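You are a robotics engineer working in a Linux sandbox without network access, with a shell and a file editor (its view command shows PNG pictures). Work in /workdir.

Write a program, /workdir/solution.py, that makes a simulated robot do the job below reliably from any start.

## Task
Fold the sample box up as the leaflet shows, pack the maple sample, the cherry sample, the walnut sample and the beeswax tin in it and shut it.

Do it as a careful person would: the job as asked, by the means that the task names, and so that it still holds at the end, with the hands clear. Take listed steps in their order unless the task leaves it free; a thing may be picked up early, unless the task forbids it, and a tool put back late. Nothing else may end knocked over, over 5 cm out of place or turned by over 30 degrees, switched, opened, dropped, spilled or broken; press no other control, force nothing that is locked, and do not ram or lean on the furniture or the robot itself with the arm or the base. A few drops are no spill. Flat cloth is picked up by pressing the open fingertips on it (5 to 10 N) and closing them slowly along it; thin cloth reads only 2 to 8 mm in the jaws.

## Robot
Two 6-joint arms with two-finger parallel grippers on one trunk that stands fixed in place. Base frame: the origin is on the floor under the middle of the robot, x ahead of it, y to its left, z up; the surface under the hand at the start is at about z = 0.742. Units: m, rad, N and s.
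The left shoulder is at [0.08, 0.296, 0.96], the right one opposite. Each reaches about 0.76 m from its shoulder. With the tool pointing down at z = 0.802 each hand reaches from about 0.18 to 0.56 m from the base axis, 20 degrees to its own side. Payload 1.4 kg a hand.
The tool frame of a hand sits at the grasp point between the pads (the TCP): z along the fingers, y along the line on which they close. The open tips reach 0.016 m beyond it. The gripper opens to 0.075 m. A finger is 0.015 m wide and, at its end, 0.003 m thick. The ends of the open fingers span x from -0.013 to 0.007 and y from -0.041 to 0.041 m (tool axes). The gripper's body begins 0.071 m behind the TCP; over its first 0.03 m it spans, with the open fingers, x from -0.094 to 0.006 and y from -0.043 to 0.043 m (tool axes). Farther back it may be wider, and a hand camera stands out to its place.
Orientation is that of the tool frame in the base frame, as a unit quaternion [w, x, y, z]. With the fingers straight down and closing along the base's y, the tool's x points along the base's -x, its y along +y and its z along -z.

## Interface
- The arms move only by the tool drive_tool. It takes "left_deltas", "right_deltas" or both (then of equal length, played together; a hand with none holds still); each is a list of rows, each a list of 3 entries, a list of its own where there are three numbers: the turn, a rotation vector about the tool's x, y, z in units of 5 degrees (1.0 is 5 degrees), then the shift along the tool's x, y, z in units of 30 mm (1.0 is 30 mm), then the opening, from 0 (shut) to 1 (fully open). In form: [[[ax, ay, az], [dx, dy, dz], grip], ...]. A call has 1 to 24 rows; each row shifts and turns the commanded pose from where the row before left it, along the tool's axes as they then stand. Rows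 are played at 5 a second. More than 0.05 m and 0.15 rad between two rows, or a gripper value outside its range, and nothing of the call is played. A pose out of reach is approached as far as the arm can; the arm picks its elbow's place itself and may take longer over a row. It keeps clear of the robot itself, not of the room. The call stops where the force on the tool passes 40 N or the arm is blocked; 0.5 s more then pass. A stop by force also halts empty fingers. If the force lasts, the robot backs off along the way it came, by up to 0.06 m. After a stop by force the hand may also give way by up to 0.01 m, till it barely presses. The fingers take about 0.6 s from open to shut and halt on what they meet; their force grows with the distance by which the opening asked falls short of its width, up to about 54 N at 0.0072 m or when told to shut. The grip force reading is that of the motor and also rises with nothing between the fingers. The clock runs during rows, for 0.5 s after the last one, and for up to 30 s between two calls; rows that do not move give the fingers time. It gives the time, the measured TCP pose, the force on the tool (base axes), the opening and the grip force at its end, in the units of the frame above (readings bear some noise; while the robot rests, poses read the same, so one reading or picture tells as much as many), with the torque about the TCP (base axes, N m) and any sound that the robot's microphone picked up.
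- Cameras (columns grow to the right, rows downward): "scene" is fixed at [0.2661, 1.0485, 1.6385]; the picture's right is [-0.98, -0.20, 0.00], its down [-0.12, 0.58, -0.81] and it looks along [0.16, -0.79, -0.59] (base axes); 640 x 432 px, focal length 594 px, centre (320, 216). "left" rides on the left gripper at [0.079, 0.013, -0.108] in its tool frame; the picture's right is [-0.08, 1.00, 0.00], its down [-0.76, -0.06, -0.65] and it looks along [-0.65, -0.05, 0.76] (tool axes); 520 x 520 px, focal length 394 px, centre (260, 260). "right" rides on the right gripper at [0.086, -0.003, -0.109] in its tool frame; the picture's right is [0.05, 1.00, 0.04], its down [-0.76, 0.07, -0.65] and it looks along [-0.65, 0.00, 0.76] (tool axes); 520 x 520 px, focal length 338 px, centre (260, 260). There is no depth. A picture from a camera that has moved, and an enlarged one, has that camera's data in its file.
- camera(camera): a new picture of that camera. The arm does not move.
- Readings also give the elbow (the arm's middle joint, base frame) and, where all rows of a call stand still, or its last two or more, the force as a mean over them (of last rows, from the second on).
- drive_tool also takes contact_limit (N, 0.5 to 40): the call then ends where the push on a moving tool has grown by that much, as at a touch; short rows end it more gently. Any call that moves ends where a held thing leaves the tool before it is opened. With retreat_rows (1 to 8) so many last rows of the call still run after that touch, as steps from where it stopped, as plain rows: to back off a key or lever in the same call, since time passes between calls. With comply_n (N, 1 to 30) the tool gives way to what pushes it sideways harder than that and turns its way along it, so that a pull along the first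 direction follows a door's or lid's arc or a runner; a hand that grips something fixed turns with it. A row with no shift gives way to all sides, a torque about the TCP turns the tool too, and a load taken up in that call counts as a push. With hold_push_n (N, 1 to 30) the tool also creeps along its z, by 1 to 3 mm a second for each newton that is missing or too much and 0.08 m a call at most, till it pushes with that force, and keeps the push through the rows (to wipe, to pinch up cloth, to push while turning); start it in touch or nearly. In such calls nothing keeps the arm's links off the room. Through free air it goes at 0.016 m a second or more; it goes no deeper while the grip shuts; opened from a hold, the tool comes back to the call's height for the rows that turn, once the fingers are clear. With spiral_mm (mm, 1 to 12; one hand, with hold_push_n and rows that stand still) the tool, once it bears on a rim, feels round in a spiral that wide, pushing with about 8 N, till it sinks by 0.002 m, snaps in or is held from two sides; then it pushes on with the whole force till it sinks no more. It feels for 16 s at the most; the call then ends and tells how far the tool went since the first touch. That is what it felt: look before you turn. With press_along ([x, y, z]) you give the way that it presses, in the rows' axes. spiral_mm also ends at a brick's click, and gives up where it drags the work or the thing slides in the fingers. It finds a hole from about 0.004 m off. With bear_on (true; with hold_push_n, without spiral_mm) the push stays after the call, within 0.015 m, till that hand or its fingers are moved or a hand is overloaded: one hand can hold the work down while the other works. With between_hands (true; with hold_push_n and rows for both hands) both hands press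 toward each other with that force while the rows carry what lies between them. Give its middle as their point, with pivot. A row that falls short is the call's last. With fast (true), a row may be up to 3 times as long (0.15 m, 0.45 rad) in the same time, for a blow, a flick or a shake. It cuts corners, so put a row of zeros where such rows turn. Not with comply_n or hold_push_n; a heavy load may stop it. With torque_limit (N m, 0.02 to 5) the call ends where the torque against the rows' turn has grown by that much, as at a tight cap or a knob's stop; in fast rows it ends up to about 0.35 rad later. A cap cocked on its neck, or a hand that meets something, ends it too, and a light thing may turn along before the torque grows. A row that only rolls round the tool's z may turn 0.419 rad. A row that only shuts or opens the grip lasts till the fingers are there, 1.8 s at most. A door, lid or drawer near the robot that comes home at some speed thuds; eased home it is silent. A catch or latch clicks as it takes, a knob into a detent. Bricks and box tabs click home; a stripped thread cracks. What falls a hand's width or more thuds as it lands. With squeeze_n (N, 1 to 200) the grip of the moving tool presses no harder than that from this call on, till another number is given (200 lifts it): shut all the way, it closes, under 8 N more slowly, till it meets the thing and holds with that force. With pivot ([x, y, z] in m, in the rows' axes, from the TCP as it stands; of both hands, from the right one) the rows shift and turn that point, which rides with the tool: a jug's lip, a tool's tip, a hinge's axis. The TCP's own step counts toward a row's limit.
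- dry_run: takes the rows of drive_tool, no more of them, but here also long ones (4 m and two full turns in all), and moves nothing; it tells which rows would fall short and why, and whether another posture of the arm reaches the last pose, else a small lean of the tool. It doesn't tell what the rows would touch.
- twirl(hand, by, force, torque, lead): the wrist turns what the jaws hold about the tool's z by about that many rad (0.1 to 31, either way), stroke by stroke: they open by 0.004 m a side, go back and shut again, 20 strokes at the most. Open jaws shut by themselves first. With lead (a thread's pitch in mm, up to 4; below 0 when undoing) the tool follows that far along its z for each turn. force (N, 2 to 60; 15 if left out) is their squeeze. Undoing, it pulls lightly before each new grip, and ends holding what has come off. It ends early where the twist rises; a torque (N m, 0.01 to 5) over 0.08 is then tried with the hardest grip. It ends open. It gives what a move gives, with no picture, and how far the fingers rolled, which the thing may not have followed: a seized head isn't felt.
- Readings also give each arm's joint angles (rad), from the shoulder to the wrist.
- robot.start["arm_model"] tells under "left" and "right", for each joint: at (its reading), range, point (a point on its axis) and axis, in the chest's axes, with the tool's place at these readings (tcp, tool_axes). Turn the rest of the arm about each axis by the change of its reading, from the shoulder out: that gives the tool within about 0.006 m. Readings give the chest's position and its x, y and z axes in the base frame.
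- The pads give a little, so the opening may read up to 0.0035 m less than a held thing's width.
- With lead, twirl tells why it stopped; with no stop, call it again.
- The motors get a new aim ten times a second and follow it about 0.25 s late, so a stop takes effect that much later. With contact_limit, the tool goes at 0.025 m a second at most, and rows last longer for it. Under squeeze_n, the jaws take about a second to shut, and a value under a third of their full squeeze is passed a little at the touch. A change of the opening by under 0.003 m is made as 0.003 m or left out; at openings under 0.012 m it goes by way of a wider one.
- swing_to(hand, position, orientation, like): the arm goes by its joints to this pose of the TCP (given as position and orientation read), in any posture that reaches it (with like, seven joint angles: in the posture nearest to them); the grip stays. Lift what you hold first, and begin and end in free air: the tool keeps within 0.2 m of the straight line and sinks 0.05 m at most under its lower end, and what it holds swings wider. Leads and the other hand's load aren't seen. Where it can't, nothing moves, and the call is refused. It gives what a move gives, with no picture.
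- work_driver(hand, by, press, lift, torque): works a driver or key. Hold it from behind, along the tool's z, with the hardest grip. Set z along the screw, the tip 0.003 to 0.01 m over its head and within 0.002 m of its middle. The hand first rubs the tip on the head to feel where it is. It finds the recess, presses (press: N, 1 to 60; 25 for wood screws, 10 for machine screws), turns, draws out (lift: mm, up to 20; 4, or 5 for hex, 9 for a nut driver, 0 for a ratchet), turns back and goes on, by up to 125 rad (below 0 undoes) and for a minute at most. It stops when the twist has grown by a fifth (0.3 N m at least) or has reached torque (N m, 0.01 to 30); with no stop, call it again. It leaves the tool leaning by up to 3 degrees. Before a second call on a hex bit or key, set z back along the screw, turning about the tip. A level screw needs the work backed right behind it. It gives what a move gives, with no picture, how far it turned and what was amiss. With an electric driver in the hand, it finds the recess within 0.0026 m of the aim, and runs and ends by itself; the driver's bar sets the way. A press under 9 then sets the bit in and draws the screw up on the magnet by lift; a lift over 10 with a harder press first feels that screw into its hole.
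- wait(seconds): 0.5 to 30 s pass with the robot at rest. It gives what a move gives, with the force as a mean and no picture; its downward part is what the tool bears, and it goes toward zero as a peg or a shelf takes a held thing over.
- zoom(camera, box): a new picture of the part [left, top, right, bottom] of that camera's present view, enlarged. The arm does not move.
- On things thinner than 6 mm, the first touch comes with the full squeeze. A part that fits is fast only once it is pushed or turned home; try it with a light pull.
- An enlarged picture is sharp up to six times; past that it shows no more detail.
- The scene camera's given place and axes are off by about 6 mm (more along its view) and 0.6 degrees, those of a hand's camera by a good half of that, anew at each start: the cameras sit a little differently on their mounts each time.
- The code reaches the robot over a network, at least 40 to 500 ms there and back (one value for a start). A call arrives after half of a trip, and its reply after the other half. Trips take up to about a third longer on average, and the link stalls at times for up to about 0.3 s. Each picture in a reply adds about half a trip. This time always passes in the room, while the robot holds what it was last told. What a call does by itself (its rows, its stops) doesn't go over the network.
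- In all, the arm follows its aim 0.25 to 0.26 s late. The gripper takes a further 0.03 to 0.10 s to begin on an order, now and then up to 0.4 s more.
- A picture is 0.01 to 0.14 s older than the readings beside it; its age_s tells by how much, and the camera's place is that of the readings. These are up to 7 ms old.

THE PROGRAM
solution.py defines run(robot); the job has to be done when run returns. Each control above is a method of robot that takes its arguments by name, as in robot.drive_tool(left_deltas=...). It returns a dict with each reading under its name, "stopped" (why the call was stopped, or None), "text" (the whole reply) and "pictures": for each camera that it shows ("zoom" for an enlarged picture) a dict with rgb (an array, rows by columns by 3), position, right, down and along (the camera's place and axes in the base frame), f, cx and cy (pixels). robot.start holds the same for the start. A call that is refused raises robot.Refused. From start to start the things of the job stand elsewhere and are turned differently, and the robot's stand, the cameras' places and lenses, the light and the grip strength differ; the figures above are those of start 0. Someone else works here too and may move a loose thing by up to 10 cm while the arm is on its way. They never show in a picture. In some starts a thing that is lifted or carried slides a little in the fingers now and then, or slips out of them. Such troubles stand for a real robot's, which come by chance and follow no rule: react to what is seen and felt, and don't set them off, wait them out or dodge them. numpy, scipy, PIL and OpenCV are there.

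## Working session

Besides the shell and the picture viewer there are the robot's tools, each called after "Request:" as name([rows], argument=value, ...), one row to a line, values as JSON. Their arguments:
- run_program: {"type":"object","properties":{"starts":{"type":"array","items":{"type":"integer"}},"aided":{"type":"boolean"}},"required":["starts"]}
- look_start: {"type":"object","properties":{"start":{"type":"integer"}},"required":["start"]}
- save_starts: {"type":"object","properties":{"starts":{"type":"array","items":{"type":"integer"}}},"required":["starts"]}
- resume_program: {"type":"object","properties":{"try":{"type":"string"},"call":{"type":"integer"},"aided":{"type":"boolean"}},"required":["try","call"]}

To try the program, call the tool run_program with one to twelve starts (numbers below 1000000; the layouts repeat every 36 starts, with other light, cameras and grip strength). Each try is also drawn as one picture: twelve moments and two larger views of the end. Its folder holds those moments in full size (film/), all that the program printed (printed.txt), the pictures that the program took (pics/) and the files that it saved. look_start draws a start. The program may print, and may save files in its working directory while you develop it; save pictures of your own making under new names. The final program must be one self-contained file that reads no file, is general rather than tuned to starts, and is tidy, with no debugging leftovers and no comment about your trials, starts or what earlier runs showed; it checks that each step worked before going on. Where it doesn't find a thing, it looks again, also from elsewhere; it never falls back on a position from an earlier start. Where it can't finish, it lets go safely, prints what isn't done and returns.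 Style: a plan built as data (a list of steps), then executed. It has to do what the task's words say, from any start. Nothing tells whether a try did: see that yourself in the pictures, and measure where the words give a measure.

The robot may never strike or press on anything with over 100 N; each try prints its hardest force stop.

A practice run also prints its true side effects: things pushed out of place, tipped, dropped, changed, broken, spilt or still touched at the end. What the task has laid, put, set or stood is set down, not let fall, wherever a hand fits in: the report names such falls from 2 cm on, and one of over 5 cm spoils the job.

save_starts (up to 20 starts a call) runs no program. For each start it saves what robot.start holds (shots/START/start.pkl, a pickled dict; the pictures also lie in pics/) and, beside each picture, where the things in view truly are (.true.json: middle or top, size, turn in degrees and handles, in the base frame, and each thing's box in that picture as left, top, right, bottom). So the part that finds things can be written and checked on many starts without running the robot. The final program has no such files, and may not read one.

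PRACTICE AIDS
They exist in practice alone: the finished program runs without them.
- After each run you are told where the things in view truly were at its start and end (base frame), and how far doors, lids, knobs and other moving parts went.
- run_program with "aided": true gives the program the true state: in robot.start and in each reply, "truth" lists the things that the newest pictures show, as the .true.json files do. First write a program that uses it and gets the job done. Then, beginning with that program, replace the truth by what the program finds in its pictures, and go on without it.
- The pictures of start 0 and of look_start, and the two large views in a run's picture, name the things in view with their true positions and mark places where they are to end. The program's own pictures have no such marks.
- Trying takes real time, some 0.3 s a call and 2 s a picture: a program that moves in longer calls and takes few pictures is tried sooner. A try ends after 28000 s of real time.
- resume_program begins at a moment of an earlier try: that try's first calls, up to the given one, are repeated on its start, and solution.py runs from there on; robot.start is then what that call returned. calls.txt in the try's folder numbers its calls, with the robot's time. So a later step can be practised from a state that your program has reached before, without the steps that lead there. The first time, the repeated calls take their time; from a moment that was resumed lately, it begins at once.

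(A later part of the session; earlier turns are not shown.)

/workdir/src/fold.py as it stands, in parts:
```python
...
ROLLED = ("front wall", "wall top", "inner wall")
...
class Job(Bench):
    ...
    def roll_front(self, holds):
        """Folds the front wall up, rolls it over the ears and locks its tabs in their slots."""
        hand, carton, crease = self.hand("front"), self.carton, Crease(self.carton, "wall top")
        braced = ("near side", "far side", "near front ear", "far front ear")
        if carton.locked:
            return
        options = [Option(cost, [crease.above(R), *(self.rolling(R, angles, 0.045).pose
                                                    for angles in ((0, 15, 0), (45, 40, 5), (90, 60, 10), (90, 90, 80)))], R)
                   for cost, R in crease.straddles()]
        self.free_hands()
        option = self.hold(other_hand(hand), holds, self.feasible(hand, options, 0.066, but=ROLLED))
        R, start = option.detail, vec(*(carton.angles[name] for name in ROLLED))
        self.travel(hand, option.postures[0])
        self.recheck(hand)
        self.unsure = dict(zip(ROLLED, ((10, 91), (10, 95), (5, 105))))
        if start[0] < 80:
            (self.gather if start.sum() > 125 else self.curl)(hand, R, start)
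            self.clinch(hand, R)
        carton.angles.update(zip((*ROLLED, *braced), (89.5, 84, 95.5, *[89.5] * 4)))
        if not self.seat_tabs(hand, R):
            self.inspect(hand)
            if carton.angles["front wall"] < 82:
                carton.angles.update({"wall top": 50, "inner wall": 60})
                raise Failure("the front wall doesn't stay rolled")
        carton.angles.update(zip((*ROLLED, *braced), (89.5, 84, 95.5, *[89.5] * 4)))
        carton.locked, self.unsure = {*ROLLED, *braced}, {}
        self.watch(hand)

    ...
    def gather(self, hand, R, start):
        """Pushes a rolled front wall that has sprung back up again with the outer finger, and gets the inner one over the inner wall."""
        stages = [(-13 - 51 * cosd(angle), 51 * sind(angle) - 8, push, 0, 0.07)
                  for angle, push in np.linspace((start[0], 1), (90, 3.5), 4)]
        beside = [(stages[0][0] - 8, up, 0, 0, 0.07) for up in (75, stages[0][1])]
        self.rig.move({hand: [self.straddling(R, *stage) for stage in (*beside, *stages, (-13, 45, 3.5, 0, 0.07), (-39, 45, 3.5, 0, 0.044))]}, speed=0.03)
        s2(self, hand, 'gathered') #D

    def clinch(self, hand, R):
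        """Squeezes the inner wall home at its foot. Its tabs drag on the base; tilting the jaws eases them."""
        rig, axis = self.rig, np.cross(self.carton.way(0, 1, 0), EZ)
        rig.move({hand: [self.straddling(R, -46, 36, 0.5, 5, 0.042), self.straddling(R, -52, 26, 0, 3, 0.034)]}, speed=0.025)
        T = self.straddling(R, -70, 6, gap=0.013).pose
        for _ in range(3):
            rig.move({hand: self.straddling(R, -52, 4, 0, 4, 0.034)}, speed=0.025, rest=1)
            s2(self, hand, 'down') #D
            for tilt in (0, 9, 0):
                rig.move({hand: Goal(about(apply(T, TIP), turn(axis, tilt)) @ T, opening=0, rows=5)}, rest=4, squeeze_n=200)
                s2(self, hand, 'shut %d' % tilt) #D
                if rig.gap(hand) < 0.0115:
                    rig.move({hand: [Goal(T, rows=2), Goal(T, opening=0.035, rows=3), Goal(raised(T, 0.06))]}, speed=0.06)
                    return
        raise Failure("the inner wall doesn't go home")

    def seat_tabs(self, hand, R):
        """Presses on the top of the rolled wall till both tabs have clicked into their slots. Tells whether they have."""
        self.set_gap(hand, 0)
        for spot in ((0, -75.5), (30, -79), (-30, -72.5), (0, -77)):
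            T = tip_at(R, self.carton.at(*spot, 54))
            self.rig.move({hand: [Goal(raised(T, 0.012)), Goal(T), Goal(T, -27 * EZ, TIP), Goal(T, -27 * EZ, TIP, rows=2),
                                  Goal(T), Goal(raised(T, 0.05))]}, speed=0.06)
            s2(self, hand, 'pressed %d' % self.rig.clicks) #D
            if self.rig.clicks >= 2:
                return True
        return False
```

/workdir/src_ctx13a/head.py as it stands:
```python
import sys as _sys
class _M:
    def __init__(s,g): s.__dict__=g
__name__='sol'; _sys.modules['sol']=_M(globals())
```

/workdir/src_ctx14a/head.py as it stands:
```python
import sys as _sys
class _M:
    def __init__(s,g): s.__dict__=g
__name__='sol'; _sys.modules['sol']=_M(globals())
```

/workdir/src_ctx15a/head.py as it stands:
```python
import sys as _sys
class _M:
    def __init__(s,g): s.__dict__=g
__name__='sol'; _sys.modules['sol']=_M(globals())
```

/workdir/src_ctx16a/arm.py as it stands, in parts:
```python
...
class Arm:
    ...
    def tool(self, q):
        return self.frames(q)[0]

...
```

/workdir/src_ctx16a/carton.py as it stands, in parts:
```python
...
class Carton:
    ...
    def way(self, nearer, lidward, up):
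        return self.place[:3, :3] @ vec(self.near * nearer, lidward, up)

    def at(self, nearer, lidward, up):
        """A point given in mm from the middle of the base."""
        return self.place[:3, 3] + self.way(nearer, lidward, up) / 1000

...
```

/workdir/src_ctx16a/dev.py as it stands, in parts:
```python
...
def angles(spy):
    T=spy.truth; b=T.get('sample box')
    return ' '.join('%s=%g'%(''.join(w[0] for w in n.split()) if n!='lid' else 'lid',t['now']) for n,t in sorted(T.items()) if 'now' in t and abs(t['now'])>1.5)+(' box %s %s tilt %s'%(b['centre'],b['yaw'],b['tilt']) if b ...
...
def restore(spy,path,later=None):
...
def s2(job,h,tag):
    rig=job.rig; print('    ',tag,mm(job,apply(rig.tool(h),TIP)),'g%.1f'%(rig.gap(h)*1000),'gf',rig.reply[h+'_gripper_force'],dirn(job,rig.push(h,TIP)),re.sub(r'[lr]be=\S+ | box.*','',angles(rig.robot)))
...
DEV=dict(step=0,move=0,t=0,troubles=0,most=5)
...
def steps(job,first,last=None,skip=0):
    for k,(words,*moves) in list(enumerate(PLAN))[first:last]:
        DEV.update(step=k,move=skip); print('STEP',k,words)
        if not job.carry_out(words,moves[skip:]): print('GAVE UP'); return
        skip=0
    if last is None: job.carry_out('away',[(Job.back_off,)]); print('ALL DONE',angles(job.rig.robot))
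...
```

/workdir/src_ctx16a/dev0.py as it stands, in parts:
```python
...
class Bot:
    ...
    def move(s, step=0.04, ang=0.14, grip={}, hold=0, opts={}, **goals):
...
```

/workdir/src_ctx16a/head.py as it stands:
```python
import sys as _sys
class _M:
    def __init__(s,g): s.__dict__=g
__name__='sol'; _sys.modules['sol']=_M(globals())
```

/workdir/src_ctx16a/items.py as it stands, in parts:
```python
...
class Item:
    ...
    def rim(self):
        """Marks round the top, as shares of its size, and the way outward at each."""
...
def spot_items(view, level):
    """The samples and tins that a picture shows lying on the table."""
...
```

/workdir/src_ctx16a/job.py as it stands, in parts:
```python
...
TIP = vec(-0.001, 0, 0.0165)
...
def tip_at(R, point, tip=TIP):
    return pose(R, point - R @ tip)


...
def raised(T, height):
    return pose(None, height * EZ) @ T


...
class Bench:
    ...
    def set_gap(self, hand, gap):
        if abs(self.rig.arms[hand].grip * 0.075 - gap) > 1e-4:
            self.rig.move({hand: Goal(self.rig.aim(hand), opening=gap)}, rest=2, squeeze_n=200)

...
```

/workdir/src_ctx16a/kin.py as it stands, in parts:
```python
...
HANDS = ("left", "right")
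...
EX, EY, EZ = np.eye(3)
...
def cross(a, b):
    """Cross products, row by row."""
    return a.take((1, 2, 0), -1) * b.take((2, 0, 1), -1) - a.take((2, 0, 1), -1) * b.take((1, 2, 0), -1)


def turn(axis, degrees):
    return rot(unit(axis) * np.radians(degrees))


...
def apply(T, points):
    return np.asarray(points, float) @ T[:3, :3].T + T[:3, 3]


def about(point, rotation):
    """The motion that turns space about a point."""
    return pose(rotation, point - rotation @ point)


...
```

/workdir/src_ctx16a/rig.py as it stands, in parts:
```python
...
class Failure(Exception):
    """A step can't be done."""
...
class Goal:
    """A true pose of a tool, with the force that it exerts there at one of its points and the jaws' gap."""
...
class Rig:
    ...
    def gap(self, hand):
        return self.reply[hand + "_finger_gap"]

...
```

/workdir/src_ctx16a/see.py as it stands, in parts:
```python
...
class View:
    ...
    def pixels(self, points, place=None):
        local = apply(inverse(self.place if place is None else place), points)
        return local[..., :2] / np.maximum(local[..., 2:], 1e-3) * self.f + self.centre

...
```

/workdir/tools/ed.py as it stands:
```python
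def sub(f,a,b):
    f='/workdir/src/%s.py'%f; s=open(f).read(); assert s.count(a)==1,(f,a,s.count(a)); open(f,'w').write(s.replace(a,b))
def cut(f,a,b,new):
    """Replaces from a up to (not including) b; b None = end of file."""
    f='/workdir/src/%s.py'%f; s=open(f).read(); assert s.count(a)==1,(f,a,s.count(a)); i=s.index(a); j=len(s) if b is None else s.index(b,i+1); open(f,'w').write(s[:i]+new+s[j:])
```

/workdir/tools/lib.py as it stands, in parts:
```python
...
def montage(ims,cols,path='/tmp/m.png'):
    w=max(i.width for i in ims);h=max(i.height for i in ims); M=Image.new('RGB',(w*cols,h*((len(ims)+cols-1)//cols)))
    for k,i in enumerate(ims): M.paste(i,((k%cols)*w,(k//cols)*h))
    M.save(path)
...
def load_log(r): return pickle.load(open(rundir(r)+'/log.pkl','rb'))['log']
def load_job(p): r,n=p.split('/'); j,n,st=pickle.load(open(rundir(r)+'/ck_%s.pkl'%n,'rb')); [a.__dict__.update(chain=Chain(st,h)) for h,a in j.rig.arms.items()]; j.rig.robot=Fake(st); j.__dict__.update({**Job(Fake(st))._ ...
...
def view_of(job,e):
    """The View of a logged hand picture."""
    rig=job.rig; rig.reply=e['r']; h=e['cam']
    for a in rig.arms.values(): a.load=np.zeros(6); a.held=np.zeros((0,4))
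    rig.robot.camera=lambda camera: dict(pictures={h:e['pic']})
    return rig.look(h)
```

```bash
cd /workdir && python3 - <<'E'
exec(open('tools/ed.py').read())
cut('fold','''        if start[0] < 80:
            (self.gather''','''        carton.angles.update(zip((*ROLLED, *braced), (89.5, 84, 95.5, *[89.5] * 4)))
        carton.locked''','''        (self.gather if start.sum() > 125 else self.curl)(hand, R, start)
        carton.angles.update(zip(ROLLED, (50, 55, 64)))
        self.clinch(hand, R)
        self.seat_tabs(hand, R)
''')
sub('fold','np.linspace((start[0], 1), (90, 3.5), 4)','np.linspace((min(start[0], 48), 1), (90, 3.5), 4)')
sub('fold','''                    rig.move({hand: [Goal(T, rows=2), Goal(T, opening=0.035, rows=3), Goal(raised(T, 0.06))]}, speed=0.06)
                    return
''','''                    return
''')
cut('fold','    def seat_tabs',None,'''    def seat_tabs(self, hand, R):
        """Rocks the squeezing jaws so that the tabs dip into their slots, then presses on the wall's top till both click."""
        rig, T = self.rig, self.rig.tool(hand)
        for tilt in range(0, 19, 3):
            rocked = about(apply(T, TIP), turn(np.cross(EZ, self.carton.way(0, 1, 0)), tilt)) @ T
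            rig.move({hand: Goal(rocked, -18 * EZ, rows=2)})
            s2(self, hand, 'rocked %d' % tilt) #D
            if rig.clicks or tilt and rig.gap(hand) > 0.0112:
                break
        rig.move({hand: [Goal(rocked, -8 * EZ), Goal(rocked, opening=0.03, rows=3), Goal(rocked, rows=2), Goal(raised(T, 0.01)), Goal(raised(T, 0.065))]}, speed=0.06)
        s2(self, hand, 'off') #D
        self.set_gap(hand, 0)
        for lidward in (-75.5, -79, -72.5):
            T = tip_at(R, self.carton.at(0, lidward, 54))
            rig.move({hand: [Goal(raised(T, 0.012)), Goal(T), Goal(T, -27 * EZ, TIP), Goal(T, -27 * EZ, TIP, rows=2),
                             Goal(T), Goal(raised(T, 0.05))]}, speed=0.06)
            s2(self, hand, 'pressed %d' % self.rig.clicks) #D
            if rig.clicks >= 2:
                return
        raise Failure("the tabs don't click into their slots")
''')
E
cat > exp/r40.py <<'E'
def main(spy):
    job=restore(spy,'123_start40/m8.2'); DEV['most']=2; steps(job,9,11)
E
grep "CHECKPOINT m8" runs/123_start40/printed.txt; ./mk r40; ./seg 123_53 17.0 20.2 200 | grep -v "DONE\|station\|haul"; ./seg 123_46 1.0 1.1 220 | tail -8; ./seg 123_44 2.0 3.0 200
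```

```text
CHECKPOINT m8.1 call 346 clock 692.5
CHECKPOINT m8.2 call 366 clock 731.0
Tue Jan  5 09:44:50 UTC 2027
MOVE 17.1 pack maple sample call 653
 left cost 46 room 0.19 at (-188 383 4) lean 20 z (-34 -0) q (-11 45 81 31 86 -14) q3>60 
 seen maple sample [-4.3 1.9] 0.41 103.0
 [664] stopped in row 3 (left hand): the held thing left the tool; the commanded pose is now the measured one
 took maple sample gap 0.0 [1.4 0. 3.9]
 left cost 43 room 0.19 at (-183 385 5) lean 20 z (-34 -0) q (-12 44 83 30 86 -14) q3>62 
 seen maple sample [-4.5 -1.2] 0.45 104.0
 seen beeswax tin [122.6 983.1] 0.58 48.0
 took maple sample gap 42.4 [2.4 0. 3.4]
 [678] watch fit 245/338 moved [2. 0.] 0.3 err [-10. -1. 3.] tilt 0
 put l aim [ 27.9 -32.8 5. ] is [ 28.8 -32. 4.2] F [5.2 5.5 1.7] push [-0.1 0.1 0.3] g42.4
 sights maple sample q 1.00 unlike 0.62 [ 11.2 -31.7] [16.8 1.2]
 items [('map', 10, -31, 10, 0), ('che', -162, 448, 7, 0), ('bee', -2, -538, 8, -1)] want [[28, -33], [28, 19], [0, 51], [-56, -15]]
STEP 18 pack the cherry sample
MOVE 18.1 pack cherry sample call 684
 left cost 26 room 1.00 at (-151 446 4) lean 20 z (-34 -0) q (-20 42 87 29 83 -23) q3>69 
 seen cherry sample [-6.6 1.5] 0.45 104.0
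 took cherry sample gap 42.1 [-0.9 -0. 5.5]
 [693] watch fit 303/383 moved [-0. -0.] -0.0 err [-10. -2. 3.] tilt 0
 put l aim [27.8 17.4 7.2] is [28.4 17.9 6.4] F [-0.2 -0.2 1.5] push [ 0.1 -0.1 0.3] g42.1
 sights cherry sample q 0.85 unlike 0.70 [20.9 18.6] [7.1 0. ]
 items [('map', 10, -34, 10, 1), ('che', 10, 20, 10, 0), ('wal', -18, 425, 7, -1), ('bee', -2, -538, 8, -1)] want [[28, -33], [28, 19], [0, 51], [-56, -15]]
MOVE 18.2 close_ranks call 698
 left cost 3 room 0.93 at (28 51 9) lean 0 z (-0 0) q (34 41 84 53 90 32) q3>82 
 [702] watch fit 381/465 moved [-1. 1.] -0.1 err [-11. -1. 3.] tilt 0
 pushed l aim [29.2 24. 7.2] is [27.9 22.6 9.5] F [-0.9 -0.1 2.4] push [-0.1 -0.4 -0.9] g0.0
 [708] packed: bw=12.2 fw=89.5 iw=96.7 lbe=90.5 lfe=89.6 ls=90.1 lid=2.4 rbe=90.2 rs=90.5 wt=82.4 tilt 0
 items [('map', 8, -42, 10, 5), ('che', 8, 1, 10, 5), ('wal', -18, 425, 7, -1), ('bee', -2, -538, 8, -1)] want [[28, -33], [28, 19], [0, 51], [-56, -15]]
STEP 19 pack the walnut sample
MOVE 19.1 pack walnut sample call 708
 left cost 0 room 1.00 at (-19 423 2) lean 0 z (-0 0) q (-20 35 96 46 90 -23) q3>74 
 seen walnut sample [-2.6 1.2] 0.18 103.0
 took walnut sample gap 0.0 [-1.9 -0. 2.6]
 left cost 0 room 1.00 at (-17 424 4) lean 0 z (-0 0) q (-20 34 97 46 90 -23) q3>74 
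 seen walnut sample [86.4 29. ] 0.26 103.0
 left cost 43 room 1.00 at (-103 452 4) lean 10 z (-17 -0) q (-21 42 83 42 87 -25) q3>69 
 seen walnut sample [0.7 0.4] 0.46 103.0
 took walnut sample gap 42.4 [-2.2 -0. 2.7]
 [725] watch fit 283/336 moved [2. 0.] 0.0 err [-9. -1. 3.] tilt 0
 put l aim [ 0.4 51.8 5.2] is [ 2.3 51.3 4.2] F [-5. -3.8 -1.4] push [0.1 0.2 0.6] g42.4
 sights walnut sample q 0.71 unlike 0.40 [-2.7 53.7] [2.7 2.9]
 items [('map', 8, -42, 10, 5), ('che', 8, 1, 10, 5), ('wal', -2, 54, 10, 0), ('bee', -2, -538, 8, -1)] want [[28, -33], [28, 19], [0, 51], [-56, -15]]
STEP 20 pack the beeswax tin
MOVE 20.1 pack beeswax tin call 731
 left cost 10 room 1.00 at (-129 445 5) lean 20 z (-30 -17) q (-25 44 83 39 74 -57) q3>68 
 left cost 18 room 1.00 at (-4 432 123) lean 20 z (-32 11) q (-23 16 110 32 89 -7) q3>110 
 seen beeswax tin [-122. -983.1] 0.49 49.0
 right cost 10 room 1.00 at (-2 -538 5) lean 20 z (17 -30) q (-24 40 89 51 110 96) q3>70 
 seen beeswax tin [ 0.2 -0.2] 0.36 47.0
 took beeswax tin gap 48.1 [-1.7 0. 4.9]
 [758] watch fit 259/324 moved [-1. -1.] -0.3 err [-11. -2. 3.] tilt 0
 put r aim [-57.9 -16.5 7. ] is [-62.1 -12.5 20.1] F [-0.4 0.1 3.9] push [-1.3 0.7 -4.4] g48.1
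 sights beeswax tin q 0.93 unlike 1.08 [-63.1 -16.8] [ 6.6 -1.8]
 right cost 18 room 1.00 at (79 -52 152) lean 20 z (-23 25) q (44 12 106 39 87 -3) q3>106 
 [767] watch fit 520/665 moved [-0. -1.] 0.1 err [-11. -2. 3.] tilt 0
 sights beeswax tin q 0.85 unlike 1.07 [-60.8 -18.6] [ 4.1 -4.1]
 items [('map', 8, -42, 10, 5), ('che', 8, 1, 10, 5), ('wal', -2, 54, 10, 0), ('bee', -64, -16, 20, -58)] want [[28, -33], [28, 19], [0, 51], [-56, -15]]
Trouble at the step 'pack the beeswax tin': the beeswax tin isn't seen in the box.
 TROUBLE at call 767 pack bw=12.2 fw=89.5 iw=96.7 lbe=90.5 lfe=89.6 ls=90.1 rbe=90.2 rfe=89.6 rs=90.5 wt=82.4 tilt 0
 right cost 21 room 1.00 at (36 -84 138) lean 28 z (3 47) q (26 23 98 45 63 -22) q3>98 
 [779] watch fit 437/545 moved [0. 1.] 0.0 err [-11. -1. 3.] tilt 0
 seen walnut sample [ 0.8 -0.6] 0.17 93.0
 took walnut sample gap 37.4 [-0.4 0. 2.5]
 [86] stopped in row 1 (left hand): the held thing left the tool; the commanded pose is now the measured one
Trouble at the step 'set the things to pack aside': an arm was stopped on its way.
 TROUBLE at call 87 clear_bench>take>travel>swing>play tilt 0
 right cost 18 room 1.00 at (66 -81 189) lean 20 z (16 30) q (-9 21 91 78 71 -25) q3>91 
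 [101] watch fit 483/526 moved [-0. -2.] 0.0 err [ 4. -3. 1.] tilt 0
MOVE 1.1 clear_bench call 101
MOVE 2.0 slide first call 86
 station miss [ 45.3 -18.5] [-18.2]
 right cost 0 room 1.00 at (0 -60 2) lean 0 z (-0 0) q (28 53 72 53 90 1) q3>72 
 left cost 0 room 1.00 at (0 200 2) lean 0 z (-0 0) q (27 37 102 44 90 2) q3>65 
 lags [array([-6.5, 1.5, -0. ]), array([ 6.6, 2.5, -0. ])]
 lags [array([-6.4, 2.4, -0. ]), array([ 2.3, 2.9, -0. ])]
 lags [array([-6.1, 3.1, -0. ]), array([ 1.2, 2.8, -0. ])]
 right cost 17 room 1.00 at (39 -12 169) lean 0 z (-0 0) q (33 41 60 77 89 -5) q3>60 
 [100] watch fit 620/636 moved [-1. -2.] 6.5 err [-2. -3. -2.] tilt 0
 station miss [8.4 2. ] [-6.5]
 right cost 0 room 1.00 at (-0 -60 2) lean 0 z (-0 0) q (24 52 73 53 90 -1) q3>73 
 left cost 0 room 1.00 at (-0 200 2) lean 0 z (-0 0) q (25 49 79 54 90 1) q3>68 
 lags [array([-5. , -2.2, -0. ]), array([ 7., -0., -0.])]
 lags [array([-4.7, -2. , -0. ]), array([ 2.5, -0.3, -0. ])]
 right cost 17 room 1.00 at (39 -12 169) lean 0 z (-0 0) q (33 41 60 77 89 -5) q3>60 
 [110] watch fit 618/637 moved [-1. -1.] 5.5 err [-2. -2. -2.] tilt 0
 station miss [7.3 1.1] [-5.5]
 right cost 0 room 1.00 at (-0 -60 2) lean 0 z (-0 0) q (24 52 73 53 90 -1) q3>73 
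 left cost 0 room 1.00 at (-0 200 2) lean 0 z (-0 0) q (25 50 78 54 90 0) q3>68 
 lags [array([-5.1, -1.5, -0. ]), array([ 8.6, -0.5, -0. ])]
 lags [array([-5. , -1.6, -0. ]), array([ 1.1, -0.8, -0. ])]
 right cost 17 room 1.00 at (39 -12 169) lean 0 z (-0 0) q (33 41 60 77 89 -5) q3>60 
 [120] watch fit 618/630 moved [-0. -1.] 5.2 err [-2. -3. -2.] tilt 0
 station miss [6.5 1.3] [-5.2]
 right cost 0 room 1.00 at (-0 -60 2) lean 0 z (-0 0) q (24 52 73 53 90 -1) q3>73 
 left cost 0 room 1.00 at (-0 200 2) lean 0 z (-0 0) q (25 50 78 54 90 0) q3>68 
 lags [array([-5.4, -2.3, -0. ]), array([ 8.8, 0.8, -0. ])]
 lags [array([-5.2, -2.5, -0. ]), array([ 0.1, -0.2, -0. ])]
 lags [array([-5. , -2.6, -0. ]), array([-0.4, -0.2, -0. ])]
 right cost 17 room 1.00 at (39 -12 169) lean 0 z (-0 0) q (33 41 60 77 89 -5) q3>60 
 [132] watch fit 624/637 moved [ 0. -0.] 4.7 err [-2. -2. -2.] tilt 0
Trouble at the step 'bring the blank within reach': the blank doesn't slide to its place.
 TROUBLE at call 132 slide tilt 0
 right cost 21 room 1.00 at (89 -37 135) lean 20 z (-29 18) q (32 10 114 34 88 -5) q3>114 
 [144] watch fit 618/640 moved [ 0. -0.] -0.0 err [-1. -3. -2.] tilt 0
MOVE 2.1 slide first call 144
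 station miss [5. 1.] [-4.7]
 right cost 4 room 1.00 at (0 -60 2) lean 0 z (-0 0) q (24 52 73 53 90 -1) q3>73 
 left cost 4 room 1.00 at (-0 260 2) lean 0 z (-0 0) q (17 45 87 50 90 0) q3>77 
 lags [array([-4.7, -2.2, -0. ]), array([ 8.1, 0.3, -0. ])]
 lags [array([-3., -2., -0.]), array([-0.3, -0.1, -0. ])]
 right cost 17 room 1.00 at (39 -12 169) lean 0 z (-0 0) q (33 41 60 77 89 -5) q3>60 
 [154] watch fit 619/634 moved [ 1. -0.] 2.6 err [-2. -2. -2.] tilt 0
 station miss [2.1 0.4] [-2.6]
 DONE (29 s) tilt 0
STEP 3 measure the arms against the blank
MOVE 3.0 recalibrate call 154
```

```bash
cd /workdir && cat src/items.py && cat tools/show.py tools/lib.py
```

```text
# ---------------------------------------------------------------- the table and the things on it

CELL = 0.004
GROUND = np.stack(np.meshgrid(np.arange(0.08, 1.0, CELL), np.arange(-0.8, 0.8, CELL), 0.0, indexing="ij"), -1)[:, :, 0]
SAMPLES = ("maple sample", "cherry sample", "walnut sample")
TIN = "beeswax tin"


def disc(diameter):
    return cv2.getStructuringElement(cv2.MORPH_ELLIPSE, (int(diameter / CELL) | 1,) * 2)


def cells(points):
    """Row and column in GROUND under these points."""
    return np.clip(np.round((points[..., :2] - GROUND[0, 0, :2]) / CELL), 0, vec(*GROUND.shape[:2]) - 1).astype(np.int32)


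def largest_patch(mask, least_width):
    mask = cv2.morphologyEx(mask.astype(np.uint8), cv2.MORPH_OPEN, disc(least_width))
    _, labels = cv2.connectedComponents(mask)
    return labels == 1 + np.argmax(np.bincount(labels.ravel(), minlength=2)[1:])


def cells_within(points):
    """Mask of the cells inside the convex hull of these points."""
    mask = np.zeros(GROUND.shape[:2], np.uint8)
    return cv2.fillConvexPoly(mask, cv2.convexHull(np.ascontiguousarray(cells(points)[:, ::-1])), 1)


class Tabletop:
    """A map of the table: how far each place is from its rim and from the leaflet, which is an obstacle."""

    def __init__(self, views, level, blank):
        bare, other = np.zeros((2, *GROUND.shape[:2]))
        for view in views:
            pixels = view.pixels(GROUND + level * EZ)
            shown, cold = view.shows(pixels), sample(view.warmth, pixels) < -0.075
            bare, other = bare + (shown & cold), other + (shown & ~cold)
        card = cv2.dilate(cells_within(apply(blank, outline_samples()[0])), disc(0.02)) > 0
        table = largest_patch((bare > other) | card, 0.03) & ~card
        if not table.any():
            raise Failure("the table isn't seen")
        table = cells_within(GROUND[table])
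        self.from_rim = cv2.distanceTransform(table, cv2.DIST_L2, 5) * CELL
        leaflet = largest_patch((table > 0) & ~card & (4 * bare < other), 0.05)
        self.from_leaflet = cv2.distanceTransform(np.uint8(~leaflet), cv2.DIST_L2, 5) * CELL - 0.01
        self.top = level + 0.3

    def room(self, points):
        """How far the bare table reaches round all of these points."""
        return np.min(np.minimum(self.from_rim[tuple(cells(points).T)], self.from_leaflet[tuple(cells(points).T)]))

    def clearance(self, balls):
        aside = self.from_leaflet[tuple(cells(balls).T)]
        return np.min(np.hypot(np.maximum(aside, 0), np.maximum(balls[:, 2] - self.top, 0)) - balls[:, 3])


class Item:
    """A thing to pack: a sample or the round tin, with the pose of the middle of its underside."""

    def __init__(self, is_round, place):
        self.is_round, self.place = is_round, place
        self.usual = vec(0.05, 0.05, 0.019) if is_round else vec(0.1, 0.04, 0.018)
        self.size = self.usual
        self.quality, self.colour = 0.0, np.ones(3)

    def block(self):
        return Block(self.place, self.size * (-0.5, -0.5, 0), self.size * (0.5, 0.5, 1))

    def balls(self, place=None):
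        """Balls that about cover it."""
        spots = [(0, 0)] if self.is_round else [(x, y) for x in (-0.4, -0.13, 0.13, 0.4) for y in (-0.25, 0.25)]
        spots += [(0.28 * cosd(angle), 0.28 * sind(angle)) for angle in range(0, 360, 60) if self.is_round]
        points = apply(self.place if place is None else place, np.array([(x, y, 0.7) for x, y in spots]) * self.size)
        return np.column_stack([points, np.full(len(points), 0.0125)])

    def corners(self, place=None):
        shares = np.array(list(itertools.product((-0.5, 0.5), (-0.5, 0.5), (0, 1))))
        return apply(self.place if place is None else place, shares * self.size)

    def distance(self, other):
        return np.linalg.norm(self.place[:2, 3] - other.place[:2, 3])

    def unlike(self, other):
        return min(self.distance(other), 0.05) / 0.25 + np.linalg.norm(np.log(self.colour / other.colour))

    def rim(self):
        """Marks round the top, as shares of its size, and the way outward at each."""
        if self.is_round:
            out = np.array([(cosd(angle), sind(angle), 0) for angle in range(0, 360, 9)])
            return out / 2 + EZ, out
        marks = [(side * way / 2 + run * np.cross(EZ, way) + EZ, side * way) for way, count in ((EX, 8), (EY, 14))
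                 for side in (1, -1) for run in np.linspace(-0.42, 0.42, count)]
        return map(np.array, zip(*marks))

    def fit(self, view, table=None):
        """Fits place and size to the edges in a picture, and notes how well that went and the top's colour against the table's."""
        marks, out = self.rim()
        eye = apply(inverse(self.place), view.place[:3, 3])
        facing = (np.sum((eye - marks * self.size) * out, axis=1) > 0.15 * eye[2]) & (not self.is_round)
        marks, out = np.vstack([marks, marks[facing] - EZ]), np.vstack([out, out[facing]])

        def placed(step):
            return nudged(self.place, vec(step[0], step[1], 0, 0, 0, step[2] / 0.04)), self.usual * (1 + step[3] / 0.04)

        def contrast(step, widths):
            place, size = placed(step)
            pixels = view.pixels(apply(place, (marks * size)[:, None] + out[:, None] * np.outer((1, -1), widths).reshape(-1, 1)))
            outer, inner = np.split(sample(view.smooth, pixels), 2, axis=1)
            change = np.linalg.norm((outer - inner) / (outer + inner + 20), axis=2)
            return np.tanh(change / 0.2).mean(axis=1)[view.shows(pixels).all(axis=1)]

        step = np.zeros(4)
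        for width in (0.003, 0.0015, 0.0007, 0.0003):
            moves = [vec(*move) * width for move in itertools.product((0, -1, 1), repeat=4) if np.count_nonzero(move) < 3]
            for _ in range(6):
                options = [step + move for move in moves if abs(step[3] + move[3]) < 0.006 and not (self.is_round and move[2])]
                best = int(np.argmax([contrast(option, (0.0008, 0.001 + width, 0.001 + 2 * width)).sum() for option in options]))
                step = options[best]
                if best == 0:
                    break
        self.quality = np.sum(contrast(step, (0.002,)) > 0.3) / len(marks)
        self.place, self.size = placed(step)
        top, around = (np.median(sample(view.smooth, view.pixels(apply(self.place, marks * self.size + out * run))), axis=0)
                       for run in (-0.007, 0.02))
        self.colour = top / ((around if table is None else table) + 5)


def spot_items(view, level):
    """The samples and tins that a picture shows lying on the table."""
    pixels = view.pixels(GROUND + (level + 0.012) * EZ)
    shown, warmth = view.shows(pixels), sample(view.warmth, pixels)
    shown &= np.linalg.norm(GROUND[..., :2] - view.place[:2, 3], axis=-1) < 2 * (view.place[2, 3] - level)
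    warm, cold = (np.float32(shown * np.clip(share, 0, 1)) for share in ((warmth + 0.07) / 0.07, (-0.03 - warmth) / 0.05))
    offsets = np.stack(np.meshgrid(*[np.arange(-22, 23) * CELL] * 2, indexing="ij"), -1)
    found = []
    for is_round, headings in ((False, range(0, 180, 10)), (True, (0,))):
        scores = []
        for heading in headings:
            beyond = (np.linalg.norm(offsets, axis=-1) - 0.025 if is_round else
                      np.max(np.abs(offsets @ turn(EZ, heading)[:2, :2]) - (0.05, 0.02), axis=-1))
            inside, ring = (cv2.filter2D(values, -1, np.float32(kernel / kernel.sum())) for values, kernel in
                            ((warm, beyond < -0.003), (cold, np.abs(beyond - 0.013) < 0.008)))
            scores.append(np.where(inside > 0.8, 2 * inside + ring - 2, 0))
        best, heading = np.max(scores, axis=0), np.argmax(scores, axis=0)
        while best.max() > 0.55:
            at = np.unravel_index(best.argmax(), best.shape)
            item = Item(is_round, pose(turn(EZ, headings[heading[at]]), GROUND[at] + level * EZ))
            item.fit(view)
            best[np.linalg.norm(GROUND - GROUND[at], axis=-1) < 0.035] = 0
            yellow = item.colour[1] > 1.5 * item.colour[2]
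            if item.quality > 0.7 and (yellow or not is_round) and all(
                    other.block().clearance(item.balls()) > -0.012 for other in found):
                item.quality -= np.linalg.norm(view.place[:3, 3] - item.place[:3, 3]) / view.f * 100
                found.append(item)
    return found
import sys,pickle,glob,re
from PIL import Image, ImageDraw
# usage: show.py run tagregex cols scale [slice]
_run=sorted(glob.glob(f'/workdir/runs/{sys.argv[1]}*'))[-1] if sys.argv[1]!='last' else sorted(glob.glob('/workdir/runs/*'),key=lambda p:int(p.split('/')[-1].split('_')[0]))[-1]
_a=sys.argv; exec(open('/workdir/tools/lib.py').read())
L=pickle.load(open(_run+'/log.pkl','rb'))['log']
P=[e for e in L if e['kind']=='pic']
sel=[(i,e) for i,e in enumerate(P) if re.search(sys.argv[2],e['cam']+':'+e['tag'])]
if len(sys.argv)>5: sel=eval('sel['+sys.argv[5]+']')
cols=int(sys.argv[3]);sc=float(sys.argv[4])
ims=[Image.fromarray(e['pic']['rgb']) for i,e in sel]
ims=[i.resize((int(i.width*sc),int(i.height*sc)),Image.LANCZOS) for i in ims]
w=max(i.width for i in ims);h=max(i.height for i in ims)
M=Image.new('RGB',(w*cols,h*((len(ims)+cols-1)//cols)));d=ImageDraw.Draw(M)
for k,i in enumerate(ims):
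    M.paste(i,((k%cols)*w,(k//cols)*h)); d.text(((k%cols)*w+3,(k//cols)*h+3),f"{sel[k][0]} {sel[k][1]['tag']}",fill=(255,255,0))
M.save('/tmp/m.png'); print(_run,len(ims),M.size)
import pickle,glob,json,time,sys
_name=__name__; exec(open('/workdir/src/head.py').read())
_src=''.join(open(f'/workdir/src/{_f}').read() for _f in open('/workdir/src/ORDER').read().split()); open('/tmp/all.py','w').write(_src); exec(compile(_src,'/tmp/all.py','exec'))
sys.modules['sol']=sys.modules['__main__']
np.set_printoptions(precision=2,suppress=True,linewidth=200)
def truth_of(s):
    T={}
    for c in ['scene','left','right']:
        for t in json.load(open(f'/workdir/shots/{s}/pics/000_{c}.true.json'))['things']: T[t['name']]=t
    return T
class Fake:
    def __init__(s,start): s.start=start
def start_of(s): return pickle.load(open(f'/workdir/shots/{s}/start.pkl','rb'))
class Kinematic:
    """Stand-in robot: perfect tracking, no pictures."""
    Refused=RuntimeError
    def __init__(s,start,last=None):
        s.start=start; s.r=dict(last or start); s.ch={h:Chain(start,h) for h in HANDS}; s.T={h:read_pose(s.r,h) for h in HANDS}; s.q={h:read_joints(s.r,h) for h in HANDS}; s.trace=[]
    def drive_tool(s,**kw):
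        r=dict(s.r); n=0
        for h in HANDS:
            for a,d,g in kw.get(h+'_deltas',[]):
                a=np.radians(5)*np.array(a); d=0.03*np.array(d); assert np.linalg.norm(a)<=0.15 and np.linalg.norm(d)<=0.05,(a,d)
                s.T[h]=s.T[h]@pose(rot(a),d); s.q[h],e=s.ch[h].solve(s.T[h],s.q[h]); r[h+'_finger_gap']=g*0.075
                n=len(kw[h+'_deltas'])
            r[h+'_position']=s.T[h][:3,3]; r[h+'_orientation']=np.roll(Rotation.from_matrix(s.T[h][:3,:3]).as_quat(),1); r[h+'_joint angles']=np.insert(s.q[h],2,0); r[h+'_mean force']=[0,0,0]
        r['clock']+=n*0.2+0.8; s.r=r; return r
from PIL import Image, ImageDraw
def tname(c,n):
    n=n.replace('near','right' if c.near>0 else 'left').replace('far','left' if c.near>0 else 'right')
    return n.replace('wing','lid wing').replace('flap','lid flap')
def overlay(c,v,sc=1.0,txt=''):
    im=Image.fromarray(v.rgb.astype(np.uint8)); im=im.resize((int(im.width*sc),int(im.height*sc)),Image.LANCZOS); d=ImageDraw.Draw(im)
    e=c.edges(v,c.frames(),c.panels)
    for p,s in zip((e[2]+.5)*sc-.5,e[5]): d.rectangle([p[0]-.5,p[1]-.5,p[0]+.6,p[1]+.6],fill=(0,255,0) if s else (0,255,255))
    d.text((3,3),txt,fill='yellow'); return im
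def montage(ims,cols,path='/tmp/m.png'):
    w=max(i.width for i in ims);h=max(i.height for i in ims); M=Image.new('RGB',(w*cols,h*((len(ims)+cols-1)//cols)))
    for k,i in enumerate(ims): M.paste(i,((k%cols)*w,(k//cols)*h))
    M.save(path)
import copy
def rundir(r): return sorted(glob.glob('/workdir/runs/%s*'%('' if r=='last' else r)),key=lambda p:int(p.split('/')[-1].split('_')[0]))[-1]
def load_log(r): return pickle.load(open(rundir(r)+'/log.pkl','rb'))['log']
def load_job(p): r,n=p.split('/'); j,n,st=pickle.load(open(rundir(r)+'/ck_%s.pkl'%n,'rb')); [a.__dict__.update(chain=Chain(st,h)) for h,a in j.rig.arms.items()]; j.rig.robot=Fake(st); j.__dict__.update({**Job(Fake(st)).__dict__,**j.__dict__}); j.carton and j.carton.__dict__.update(panels=Carton(j.carton.place).panels); return j
def mm(job,p): return (apply(inverse(job.carton.place),p)*1000*(job.carton.near,1,1)).round(1)
def dirn(job,f): return (job.carton.place[:3,:3].T@f*(job.carton.near,1,1)).round(1)
def explain(job,hand,poses,gap=0.0,but=(),avoid=(),fingers=6):
    arm=job.rig.arms[hand]; ps=job.postures(hand,poses)
    if ps is None: return 'out of reach'
    B=[arm_balls(arm,q,gap) for q in ps]; names=['table']+[n for n in job.carton.panels if n not in but]+list(job.items)
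    low={n:min(t.clearance(b[fingers:]) for b in B) for n,t in zip(names,job.low_things(but))}; n=min(low,key=low.get)
    return 'lim %.1f high %.0f avoid %.0f low %s %.0f q3 %.0f'%(min(min(np.min((q-arm.chain.low)/SAFE_FROM_LOW),np.min((arm.chain.high-q)/SAFE_FROM_HIGH)) for q in ps),1000*min(t.clearance(b) for t in TRUNK+job.leaflet for b in B),1000*min([t.clearance(b) for t in avoid for b in B]+[1]),n,1000*low[n],np.degrees(min(q[2] for q in ps)))
def view_of(job,e):
    """The View of a logged hand picture."""
    rig=job.rig; rig.reply=e['r']; h=e['cam']
    for a in rig.arms.values(): a.load=np.zeros(6); a.held=np.zeros((0,4))
    rig.robot.camera=lambda camera: dict(pictures={h:e['pic']})
    return rig.look(h)
```

Request:
resume_program(try="123_start40", call=366, aided=true)

```text
start 40: the program ran to its end; ended at 872 s after 69 calls; force stops 0; side effects: sample box left side is still touched; picture: runs/124_start40/film.png
truly, at the start (base frame, m): sample box middle [0.48, -0.012, 0.737], turned -163.0 degrees; maple sample middle [0.266, 0.165, 0.745], turned -84.0 degrees; sample box inside top [0.481, -0.014, 0.738], turned -163.0 degrees; cherry sample middle [0.3, 0.355, 0.745], turned -38.0 degrees; walnut sample middle [0.53, 0.218, 0.745], turned 156.0 degrees; beeswax tin middle [0.499, -0.493, 0.746], turned -29.0 degrees; sample box right side middle [0.364, -0.048, 0.737], turned to 0.0 degrees (shut 90.0, open 0.0); sample box inner wall middle [0.432, 0.145, 0.737], turned to -0.0 degrees (shut 90.0, open 0.0); sample box right back ear middle [0.395, -0.15, 0.737], turned to 0.0 degrees (shut 90.0, open 0.0); sample box wall top middle [0.44, 0.118, 0.737], turned to -0.0 degrees (shut 90.0, open 0.0);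 sample box right front ear middle [0.332, 0.055, 0.737], turned to -0.0 degrees (shut 90.0, open 0.0); sample box front wall middle [0.449, 0.09, 0.737], turned to -0.0 degrees (shut 90.0, open 0.0); sample box back wall middle [0.512, -0.115, 0.737], turned to -0.0 degrees (shut 90.0, open 0.0); sample box right lid wing middle [0.436, -0.248, 0.737], turned to 0.0 degrees (shut 90.0, open 0.0); sample box left front ear middle [0.565, 0.127, 0.737], turned to -0.0 degrees (shut 90.0, open 0.0); sample box lid middle [0.542, -0.212, 0.737], turned to 0.0 degrees (shut 90.0, open 0.0)
truly, at the end (base frame, m): sample box middle [0.397, -0.013, 0.737], turned 180.0 degrees; maple sample middle [0.334, 0.446, 0.745], turned 0.0 degrees; sample box inside top [0.397, -0.015, 0.738], turned 180.0 degrees; cherry sample middle [0.3, 0.355, 0.745], turned -38.0 degrees; walnut sample middle [0.429, 0.36, 0.745], turned 180.0 degrees; beeswax tin middle [0.499, -0.493, 0.746], turned -29.0 degrees; sample box left side middle [0.493, -0.014, 0.763], turned to 90.0 degrees (shut 90.0, open 0.0); sample box left front ear middle [0.464, 0.065, 0.762], turned to 89.6 degrees (shut 90.0, open 0.0); sample box right back ear middle [0.329, -0.09, 0.762], turned to 91.8 degrees (shut 90.0, open 0.0); sample box left back ear middle [0.464, -0.09, 0.762], turned to 93.5 degrees (shut 90.0, open 0.0); sample box inner wall middle [0.397, 0.061, 0.763], turned to 90.6 degrees (shut 90.0, open 0.0); sample box wall top middle [0.397, 0.065, 0.788], turned to 88.6 degrees (shut 90.0, open 0.0); sample box front wall middle [0.397, 0.068, 0.763], turned to 89.4 degrees (shut 90.0, open 0.0); sample box right side middle [0.301, -0.013, 0.763], turned to 91.4 degrees (shut 90.0, open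 0.0); sample box back wall middle [0.396, -0.121, 0.737], turned to 0.0 degrees (shut 90.0, open 0.0); sample box right lid wing middle [0.284, -0.225, 0.737], turned to 0.2 degrees (shut 90.0, open 0.0)
truly, parts that move: sample box right side turns from 90 (shut) to 0 (open) degrees: 0 at the start, 0 to 151.1 on the way, 91.4 at the end; sample box inner wall turns from 90 (shut) to 0 (open) degrees: -0 at the start, -0 to 109.8 on the way, 90.6 at the end; sample box right back ear turns from 90 (shut) to 0 (open) degrees: 0 at the start, -45.8 to 168.5 on the way, 91.8 at the end; sample box wall top turns from 90 (shut) to 0 (open) degrees: -0 at the start, -0 to 98.6 on the way, 88.6 at the end; sample box right front ear turns from 90 (shut) to 0 (open) degrees: -0 at the start, -38.3 to 169.5 on the way, 89.6 at the end; sample box front wall turns from 90 (shut) to 0 (open) degrees: -0 at the start, -0.1 to 90.6 on the way, 89.4 at the end; sample box back wall turns from 90 (shut) to 0 (open) degrees: -0 at the start, -1.7 to 14.6 on the way, 0 at the end; sample box right lid wing turns from 90 (shut) to 0 (open) degrees: 0 at the start, 0 to 0.2 on the way, 0.2 at the end
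4 iw=90.6 lbe=93.5 lfe=89.6 ls=90 rbe=91.8 rs=91.4 wt=88.6 box [0.397, -0.013, 0.737] 180.0 tilt 0
```

```bash
cd /workdir; ./seg 124_40 9.1 10.0 150 | sed -E 's/[lr](be|fe|s)=\S+ //g'; cat > /tmp/a.py <<'E'
exec(open('/workdir/tools/lib.py').read())
job=load_job('123_start53/m17.1'); L=load_log('123_start53')
ims=[]
for e in L:
    if e['kind']=='pic' and e['cam'] in HANDS and 653<e['n']<768:
        v=view_of(job,e); its=spot_items(v,job.table)
        im=Image.fromarray(e['pic']['rgb']); d=ImageDraw.Draw(im)
        for it in its:
            m,o=it.rim(); P=v.pixels(apply(it.place,m*it.size))
            for p in P: d.point(tuple(p),fill=(0,255,0))
        d.text((3,3),str(e['n']),fill='yellow'); ims.append(im)
        print(e['n'],e['cam'],'cam',v.place[:3,3]*1000,[(it.place[:2,3]*1000,round(it.size[0]*1000),round(it.quality,2)) for it in its],[(n[:3],t['centre'][:2]) for n,t in e['truth'].items() if n in job.items])
print(job.table,[(n,t.get('size')) for n,t in e['truth'].items() if n in job.items])
montage([i.resize((400,400)) for i in ims[:8]],4)
E
timeout 300 python3 /tmp/a.py | sed 's/array//g' | cut -c1-330
```

```text
MOVE 9.1 roll_front call 366
 work cost 9 room 0.86 at (0 -216 -1) lean 10 z (-17 0) q (11 25 108 37 92 10) q3>103 
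 hold cost 22 room 1.00 at (1 55 2) lean 10 z (-5 -17) q (36 48 85 39 84 83) q3>82 apart 34 total 31 
 [371] watch wt=20(16.5)[0/0] fit 297/360 moved [-1. 2.] -0.0 err [-1. 4. 1.] tilt 0
 [375] watch fit 346/421 moved [ 2. -2.] -0.0 err [0. 2. 1.] tilt 0
 up [ -1.3 -82.2 77. ] g60.5 gf 0.0 [-0.6 1.5 -2.9] fw=90.5 iw=8.6 wt=42.4
 over [ -2. -76.6 40.4] g66.5 gf 0.1 [ 0.3 -0.4 -6.3] fw=90.6 iw=14 wt=97
 down [ -4.5 -65. 6.5] g34.0 gf 1.2 [ 0.1 -0.6 -4.5] fw=90.5 iw=52 wt=97.8
 shut 0 [ -3.4 -75. 6.8] g8.5 gf 46.4 [-0. -0. 0.1] fw=90 iw=109.8 wt=70.4
 rocked 0 [ -5.1 -75.2 7. ] g8.5 gf 46.4 [ -0.2 0.1 -18.2] fw=90 iw=109.6 wt=70.6
 rocked 3 [ -4.4 -75.2 6.6] g8.7 gf 47.6 [ -0.4 -0.3 -18.1] fw=90.4 iw=107.8 wt=72.4
 rocked 6 [ -4.3 -75. 6.7] g9.2 gf 50.4 [ -0.6 -1. -18. ] fw=90.5 iw=106.1 wt=74.2
 rocked 9 [ -4.3 -74.9 6.6] g10.1 gf 54.7 [ -0.8 -1.6 -17.7] fw=90.6 iw=104.9 wt=75.4
 [387] heard: click, click
 rocked 12 [ -4.1 -75.5 6.3] g12.2 gf 54.4 [ -1. -1.7 -17.3] fw=90.6 iw=100.9 wt=79.6
 off [ -5.2 -73. 70.9] g29.4 gf 0.1 [-0. 0. 0.4] fw=89.5 iw=99.6 wt=79.5
 pressed 2 [ -2.1 -74.2 103.2] g0.0 gf 42.4 [-0.2 0. 0.2] fw=89.4 iw=89.5 wt=89.7
 [393] watch wt=84(89.7)[6/6] iw=95(89.5)[16/16] fit 302/357 moved [-3. -1.] 0.0 err [-3. 1. 1.] tilt 0
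 DONE (78 s) fw=89.4 iw=89.5 wt=89.7 tilt 0
STEP 10 turn in the back ears
MOVE 10.0 haul back call 393
658 left cam [412.09 396.47 881.51] [(([579.7, 394.7]), 104, np.float64(0.69))] [('map', [0.611, 0.394]), ('che', [0.572, 0.458]), ('wal', [0.428, 0.435]), ('bee', [0.412, -0.528])]
672 left cam [409.52 398.96 879.92] [(([575.2, 393.5]), 105, np.float64(0.71)), (([527. , 455.6]), 48, np.float64(0.75))] [('map', [0.605, 0.392]), ('che', [0.572, 0.458]), ('wal', [0.428, 0.435]), ('bee', [0.412, -0.528])]
677 left cam [244.63 -18.46 903.74] [] [('map', [0.395, -0.019]), ('che', [0.572, 0.458]), ('wal', [0.428, 0.435]), ('bee', [0.412, -0.528])]
684 left cam [250.86 -19.54 903.79] [] [('map', [0.4, -0.021]), ('che', [0.572, 0.458]), ('bee', [0.412, -0.528])]
687 left cam [376.   460.51 880.6 ] [(([541. , 458.2]), 105, np.float64(0.65))] [('map', [0.4, -0.021]), ('che', [0.572, 0.458]), ('wal', [0.428, 0.435]), ('bee', [0.412, -0.528])]
692 left cam [249.48  32.15 904.78] [] [('map', [0.4, -0.021]), ('che', [0.399, 0.03]), ('bee', [0.412, -0.528])]
698 left cam [249.69  29.62 904.05] [] [('map', [0.4, -0.024]), ('che', [0.4, 0.03]), ('wal', [0.428, 0.435]), ('bee', [0.412, -0.528])]
701 left cam [284.69  63.32 934.6 ] [] [('map', [0.4, -0.024]), ('che', [0.4, 0.03]), ('wal', [0.428, 0.435]), ('bee', [0.412, -0.528])]
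708 left cam [285.57  64.59 932.42] [] [('map', [0.402, -0.032]), ('che', [0.402, 0.011]), ('wal', [0.428, 0.435]), ('bee', [0.412, -0.528])]
711 left cam [299.67 436.35 928.17] [(([413.3, 433.5]), 104, np.float64(0.94))] [('map', [0.402, -0.032]), ('che', [0.402, 0.011]), ('wal', [0.428, 0.435]), ('bee', [0.412, -0.528])]
717 left cam [296.36 438.47 927.04] [(([499.5, 463. ]), 104, np.float64(0.92))] [('map', [0.402, -0.032]), ('che', [0.402, 0.011]), ('wal', [0.516, 0.463]), ('bee', [0.412, -0.528])]
719 left cam [355.37 467.47 904.99] [(([500.1, 463.3]), 104, np.float64(0.94))] [('map', [0.402, -0.032]), ('che', [0.402, 0.011]), ('wal', [0.516, 0.463]), ('bee', [0.412, -0.528])]
724 left cam [291.48  64.11 924.06] [] [('map', [0.402, -0.032]), ('che', [0.402, 0.011]), ('wal', [0.409, 0.064]), ('bee', [0.412, -0.528])]
731 left cam [295.45  65.43 922.02] [] [('map', [0.402, -0.032]), ('che', [0.402, 0.011]), ('wal', [0.412, 0.064]), ('bee', [0.412, -0.528])]
734 left cam [380.37 544.43 879.71] [] [('map', [0.402, -0.032]), ('che', [0.402, 0.011]), ('wal', [0.412, 0.064]), ('bee', [0.412, -0.528])]
736 left cam [285.08 406.33 950.04] [] [('map', [0.402, -0.032]), ('che', [0.402, 0.011]), ('wal', [0.412, 0.064]), ('bee', [0.412, -0.528])]
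739 left cam [ 259.7   163.31 1253.23] [(([491.1, -74.5]), 43, np.float64(0.58))] [('map', [0.402, -0.032]), ('che', [0.402, 0.011]), ('wal', [0.412, 0.064]), ('bee', [0.412, -0.528])]
741 left cam [ 287.48  228.51 1286.96] [(([ 407.3, -525.8]), 48, np.float64(0.74))] [('map', [0.402, -0.032]), ('che', [0.402, 0.011]), ('wal', [0.412, 0.064]), ('bee', [0.412, -0.528])]
743 left cam [ 413.56  297.1  1341.13] [(([453.5, -76.8]), 89, np.float64(0.56))] [('map', [0.402, -0.032]), ('che', [0.402, 0.011]), ('wal', [0.412, 0.064]), ('bee', [0.412, -0.528])]
745 left cam [ 356.73  348.32 1311.1 ] [] [('map', [0.402, -0.032]), ('che', [0.402, 0.011]), ('wal', [0.412, 0.064]), ('bee', [0.412, -0.528])]
747 left cam [ 181.8   467.11 1250.4 ] [] [('map', [0.402, -0.032]), ('che', [0.402, 0.011]), ('wal', [0.412, 0.064]), ('bee', [0.412, -0.528])]
752 right cam [ 481.37 -380.91  884.68] [(([ 404.5, -529.8]), 47, np.float64(0.94))] [('map', [0.402, -0.032]), ('che', [0.402, 0.011]), ('wal', [0.412, 0.064]), ('bee', [0.412, -0.528])]
757 right cam [336.31 -14.67 910.26] [] [('map', [0.402, -0.032]), ('che', [0.402, 0.011]), ('wal', [0.412, 0.064]), ('bee', [0.466, -0.004])]
764 right cam [333.92 -18.78 906.31] [] [('map', [0.402, -0.032]), ('che', [0.402, 0.011]), ('wal', [0.412, 0.064]), ('bee', [0.474, -0.006])]
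766 right cam [ 244.39 -138.34  983.37] [] [('map', [0.402, -0.032]), ('che', [0.402, 0.011]), ('wal', [0.412, 0.064]), ('bee', [0.474, -0.006])]
0.7421199803692399 [('maple sample', [0.107, 0.043, 0.017]), ('cherry sample', [0.107, 0.043, 0.017]), ('walnut sample', [0.107, 0.043, 0.017]), ('beeswax tin', [0.049, 0.049, 0.019])]
```

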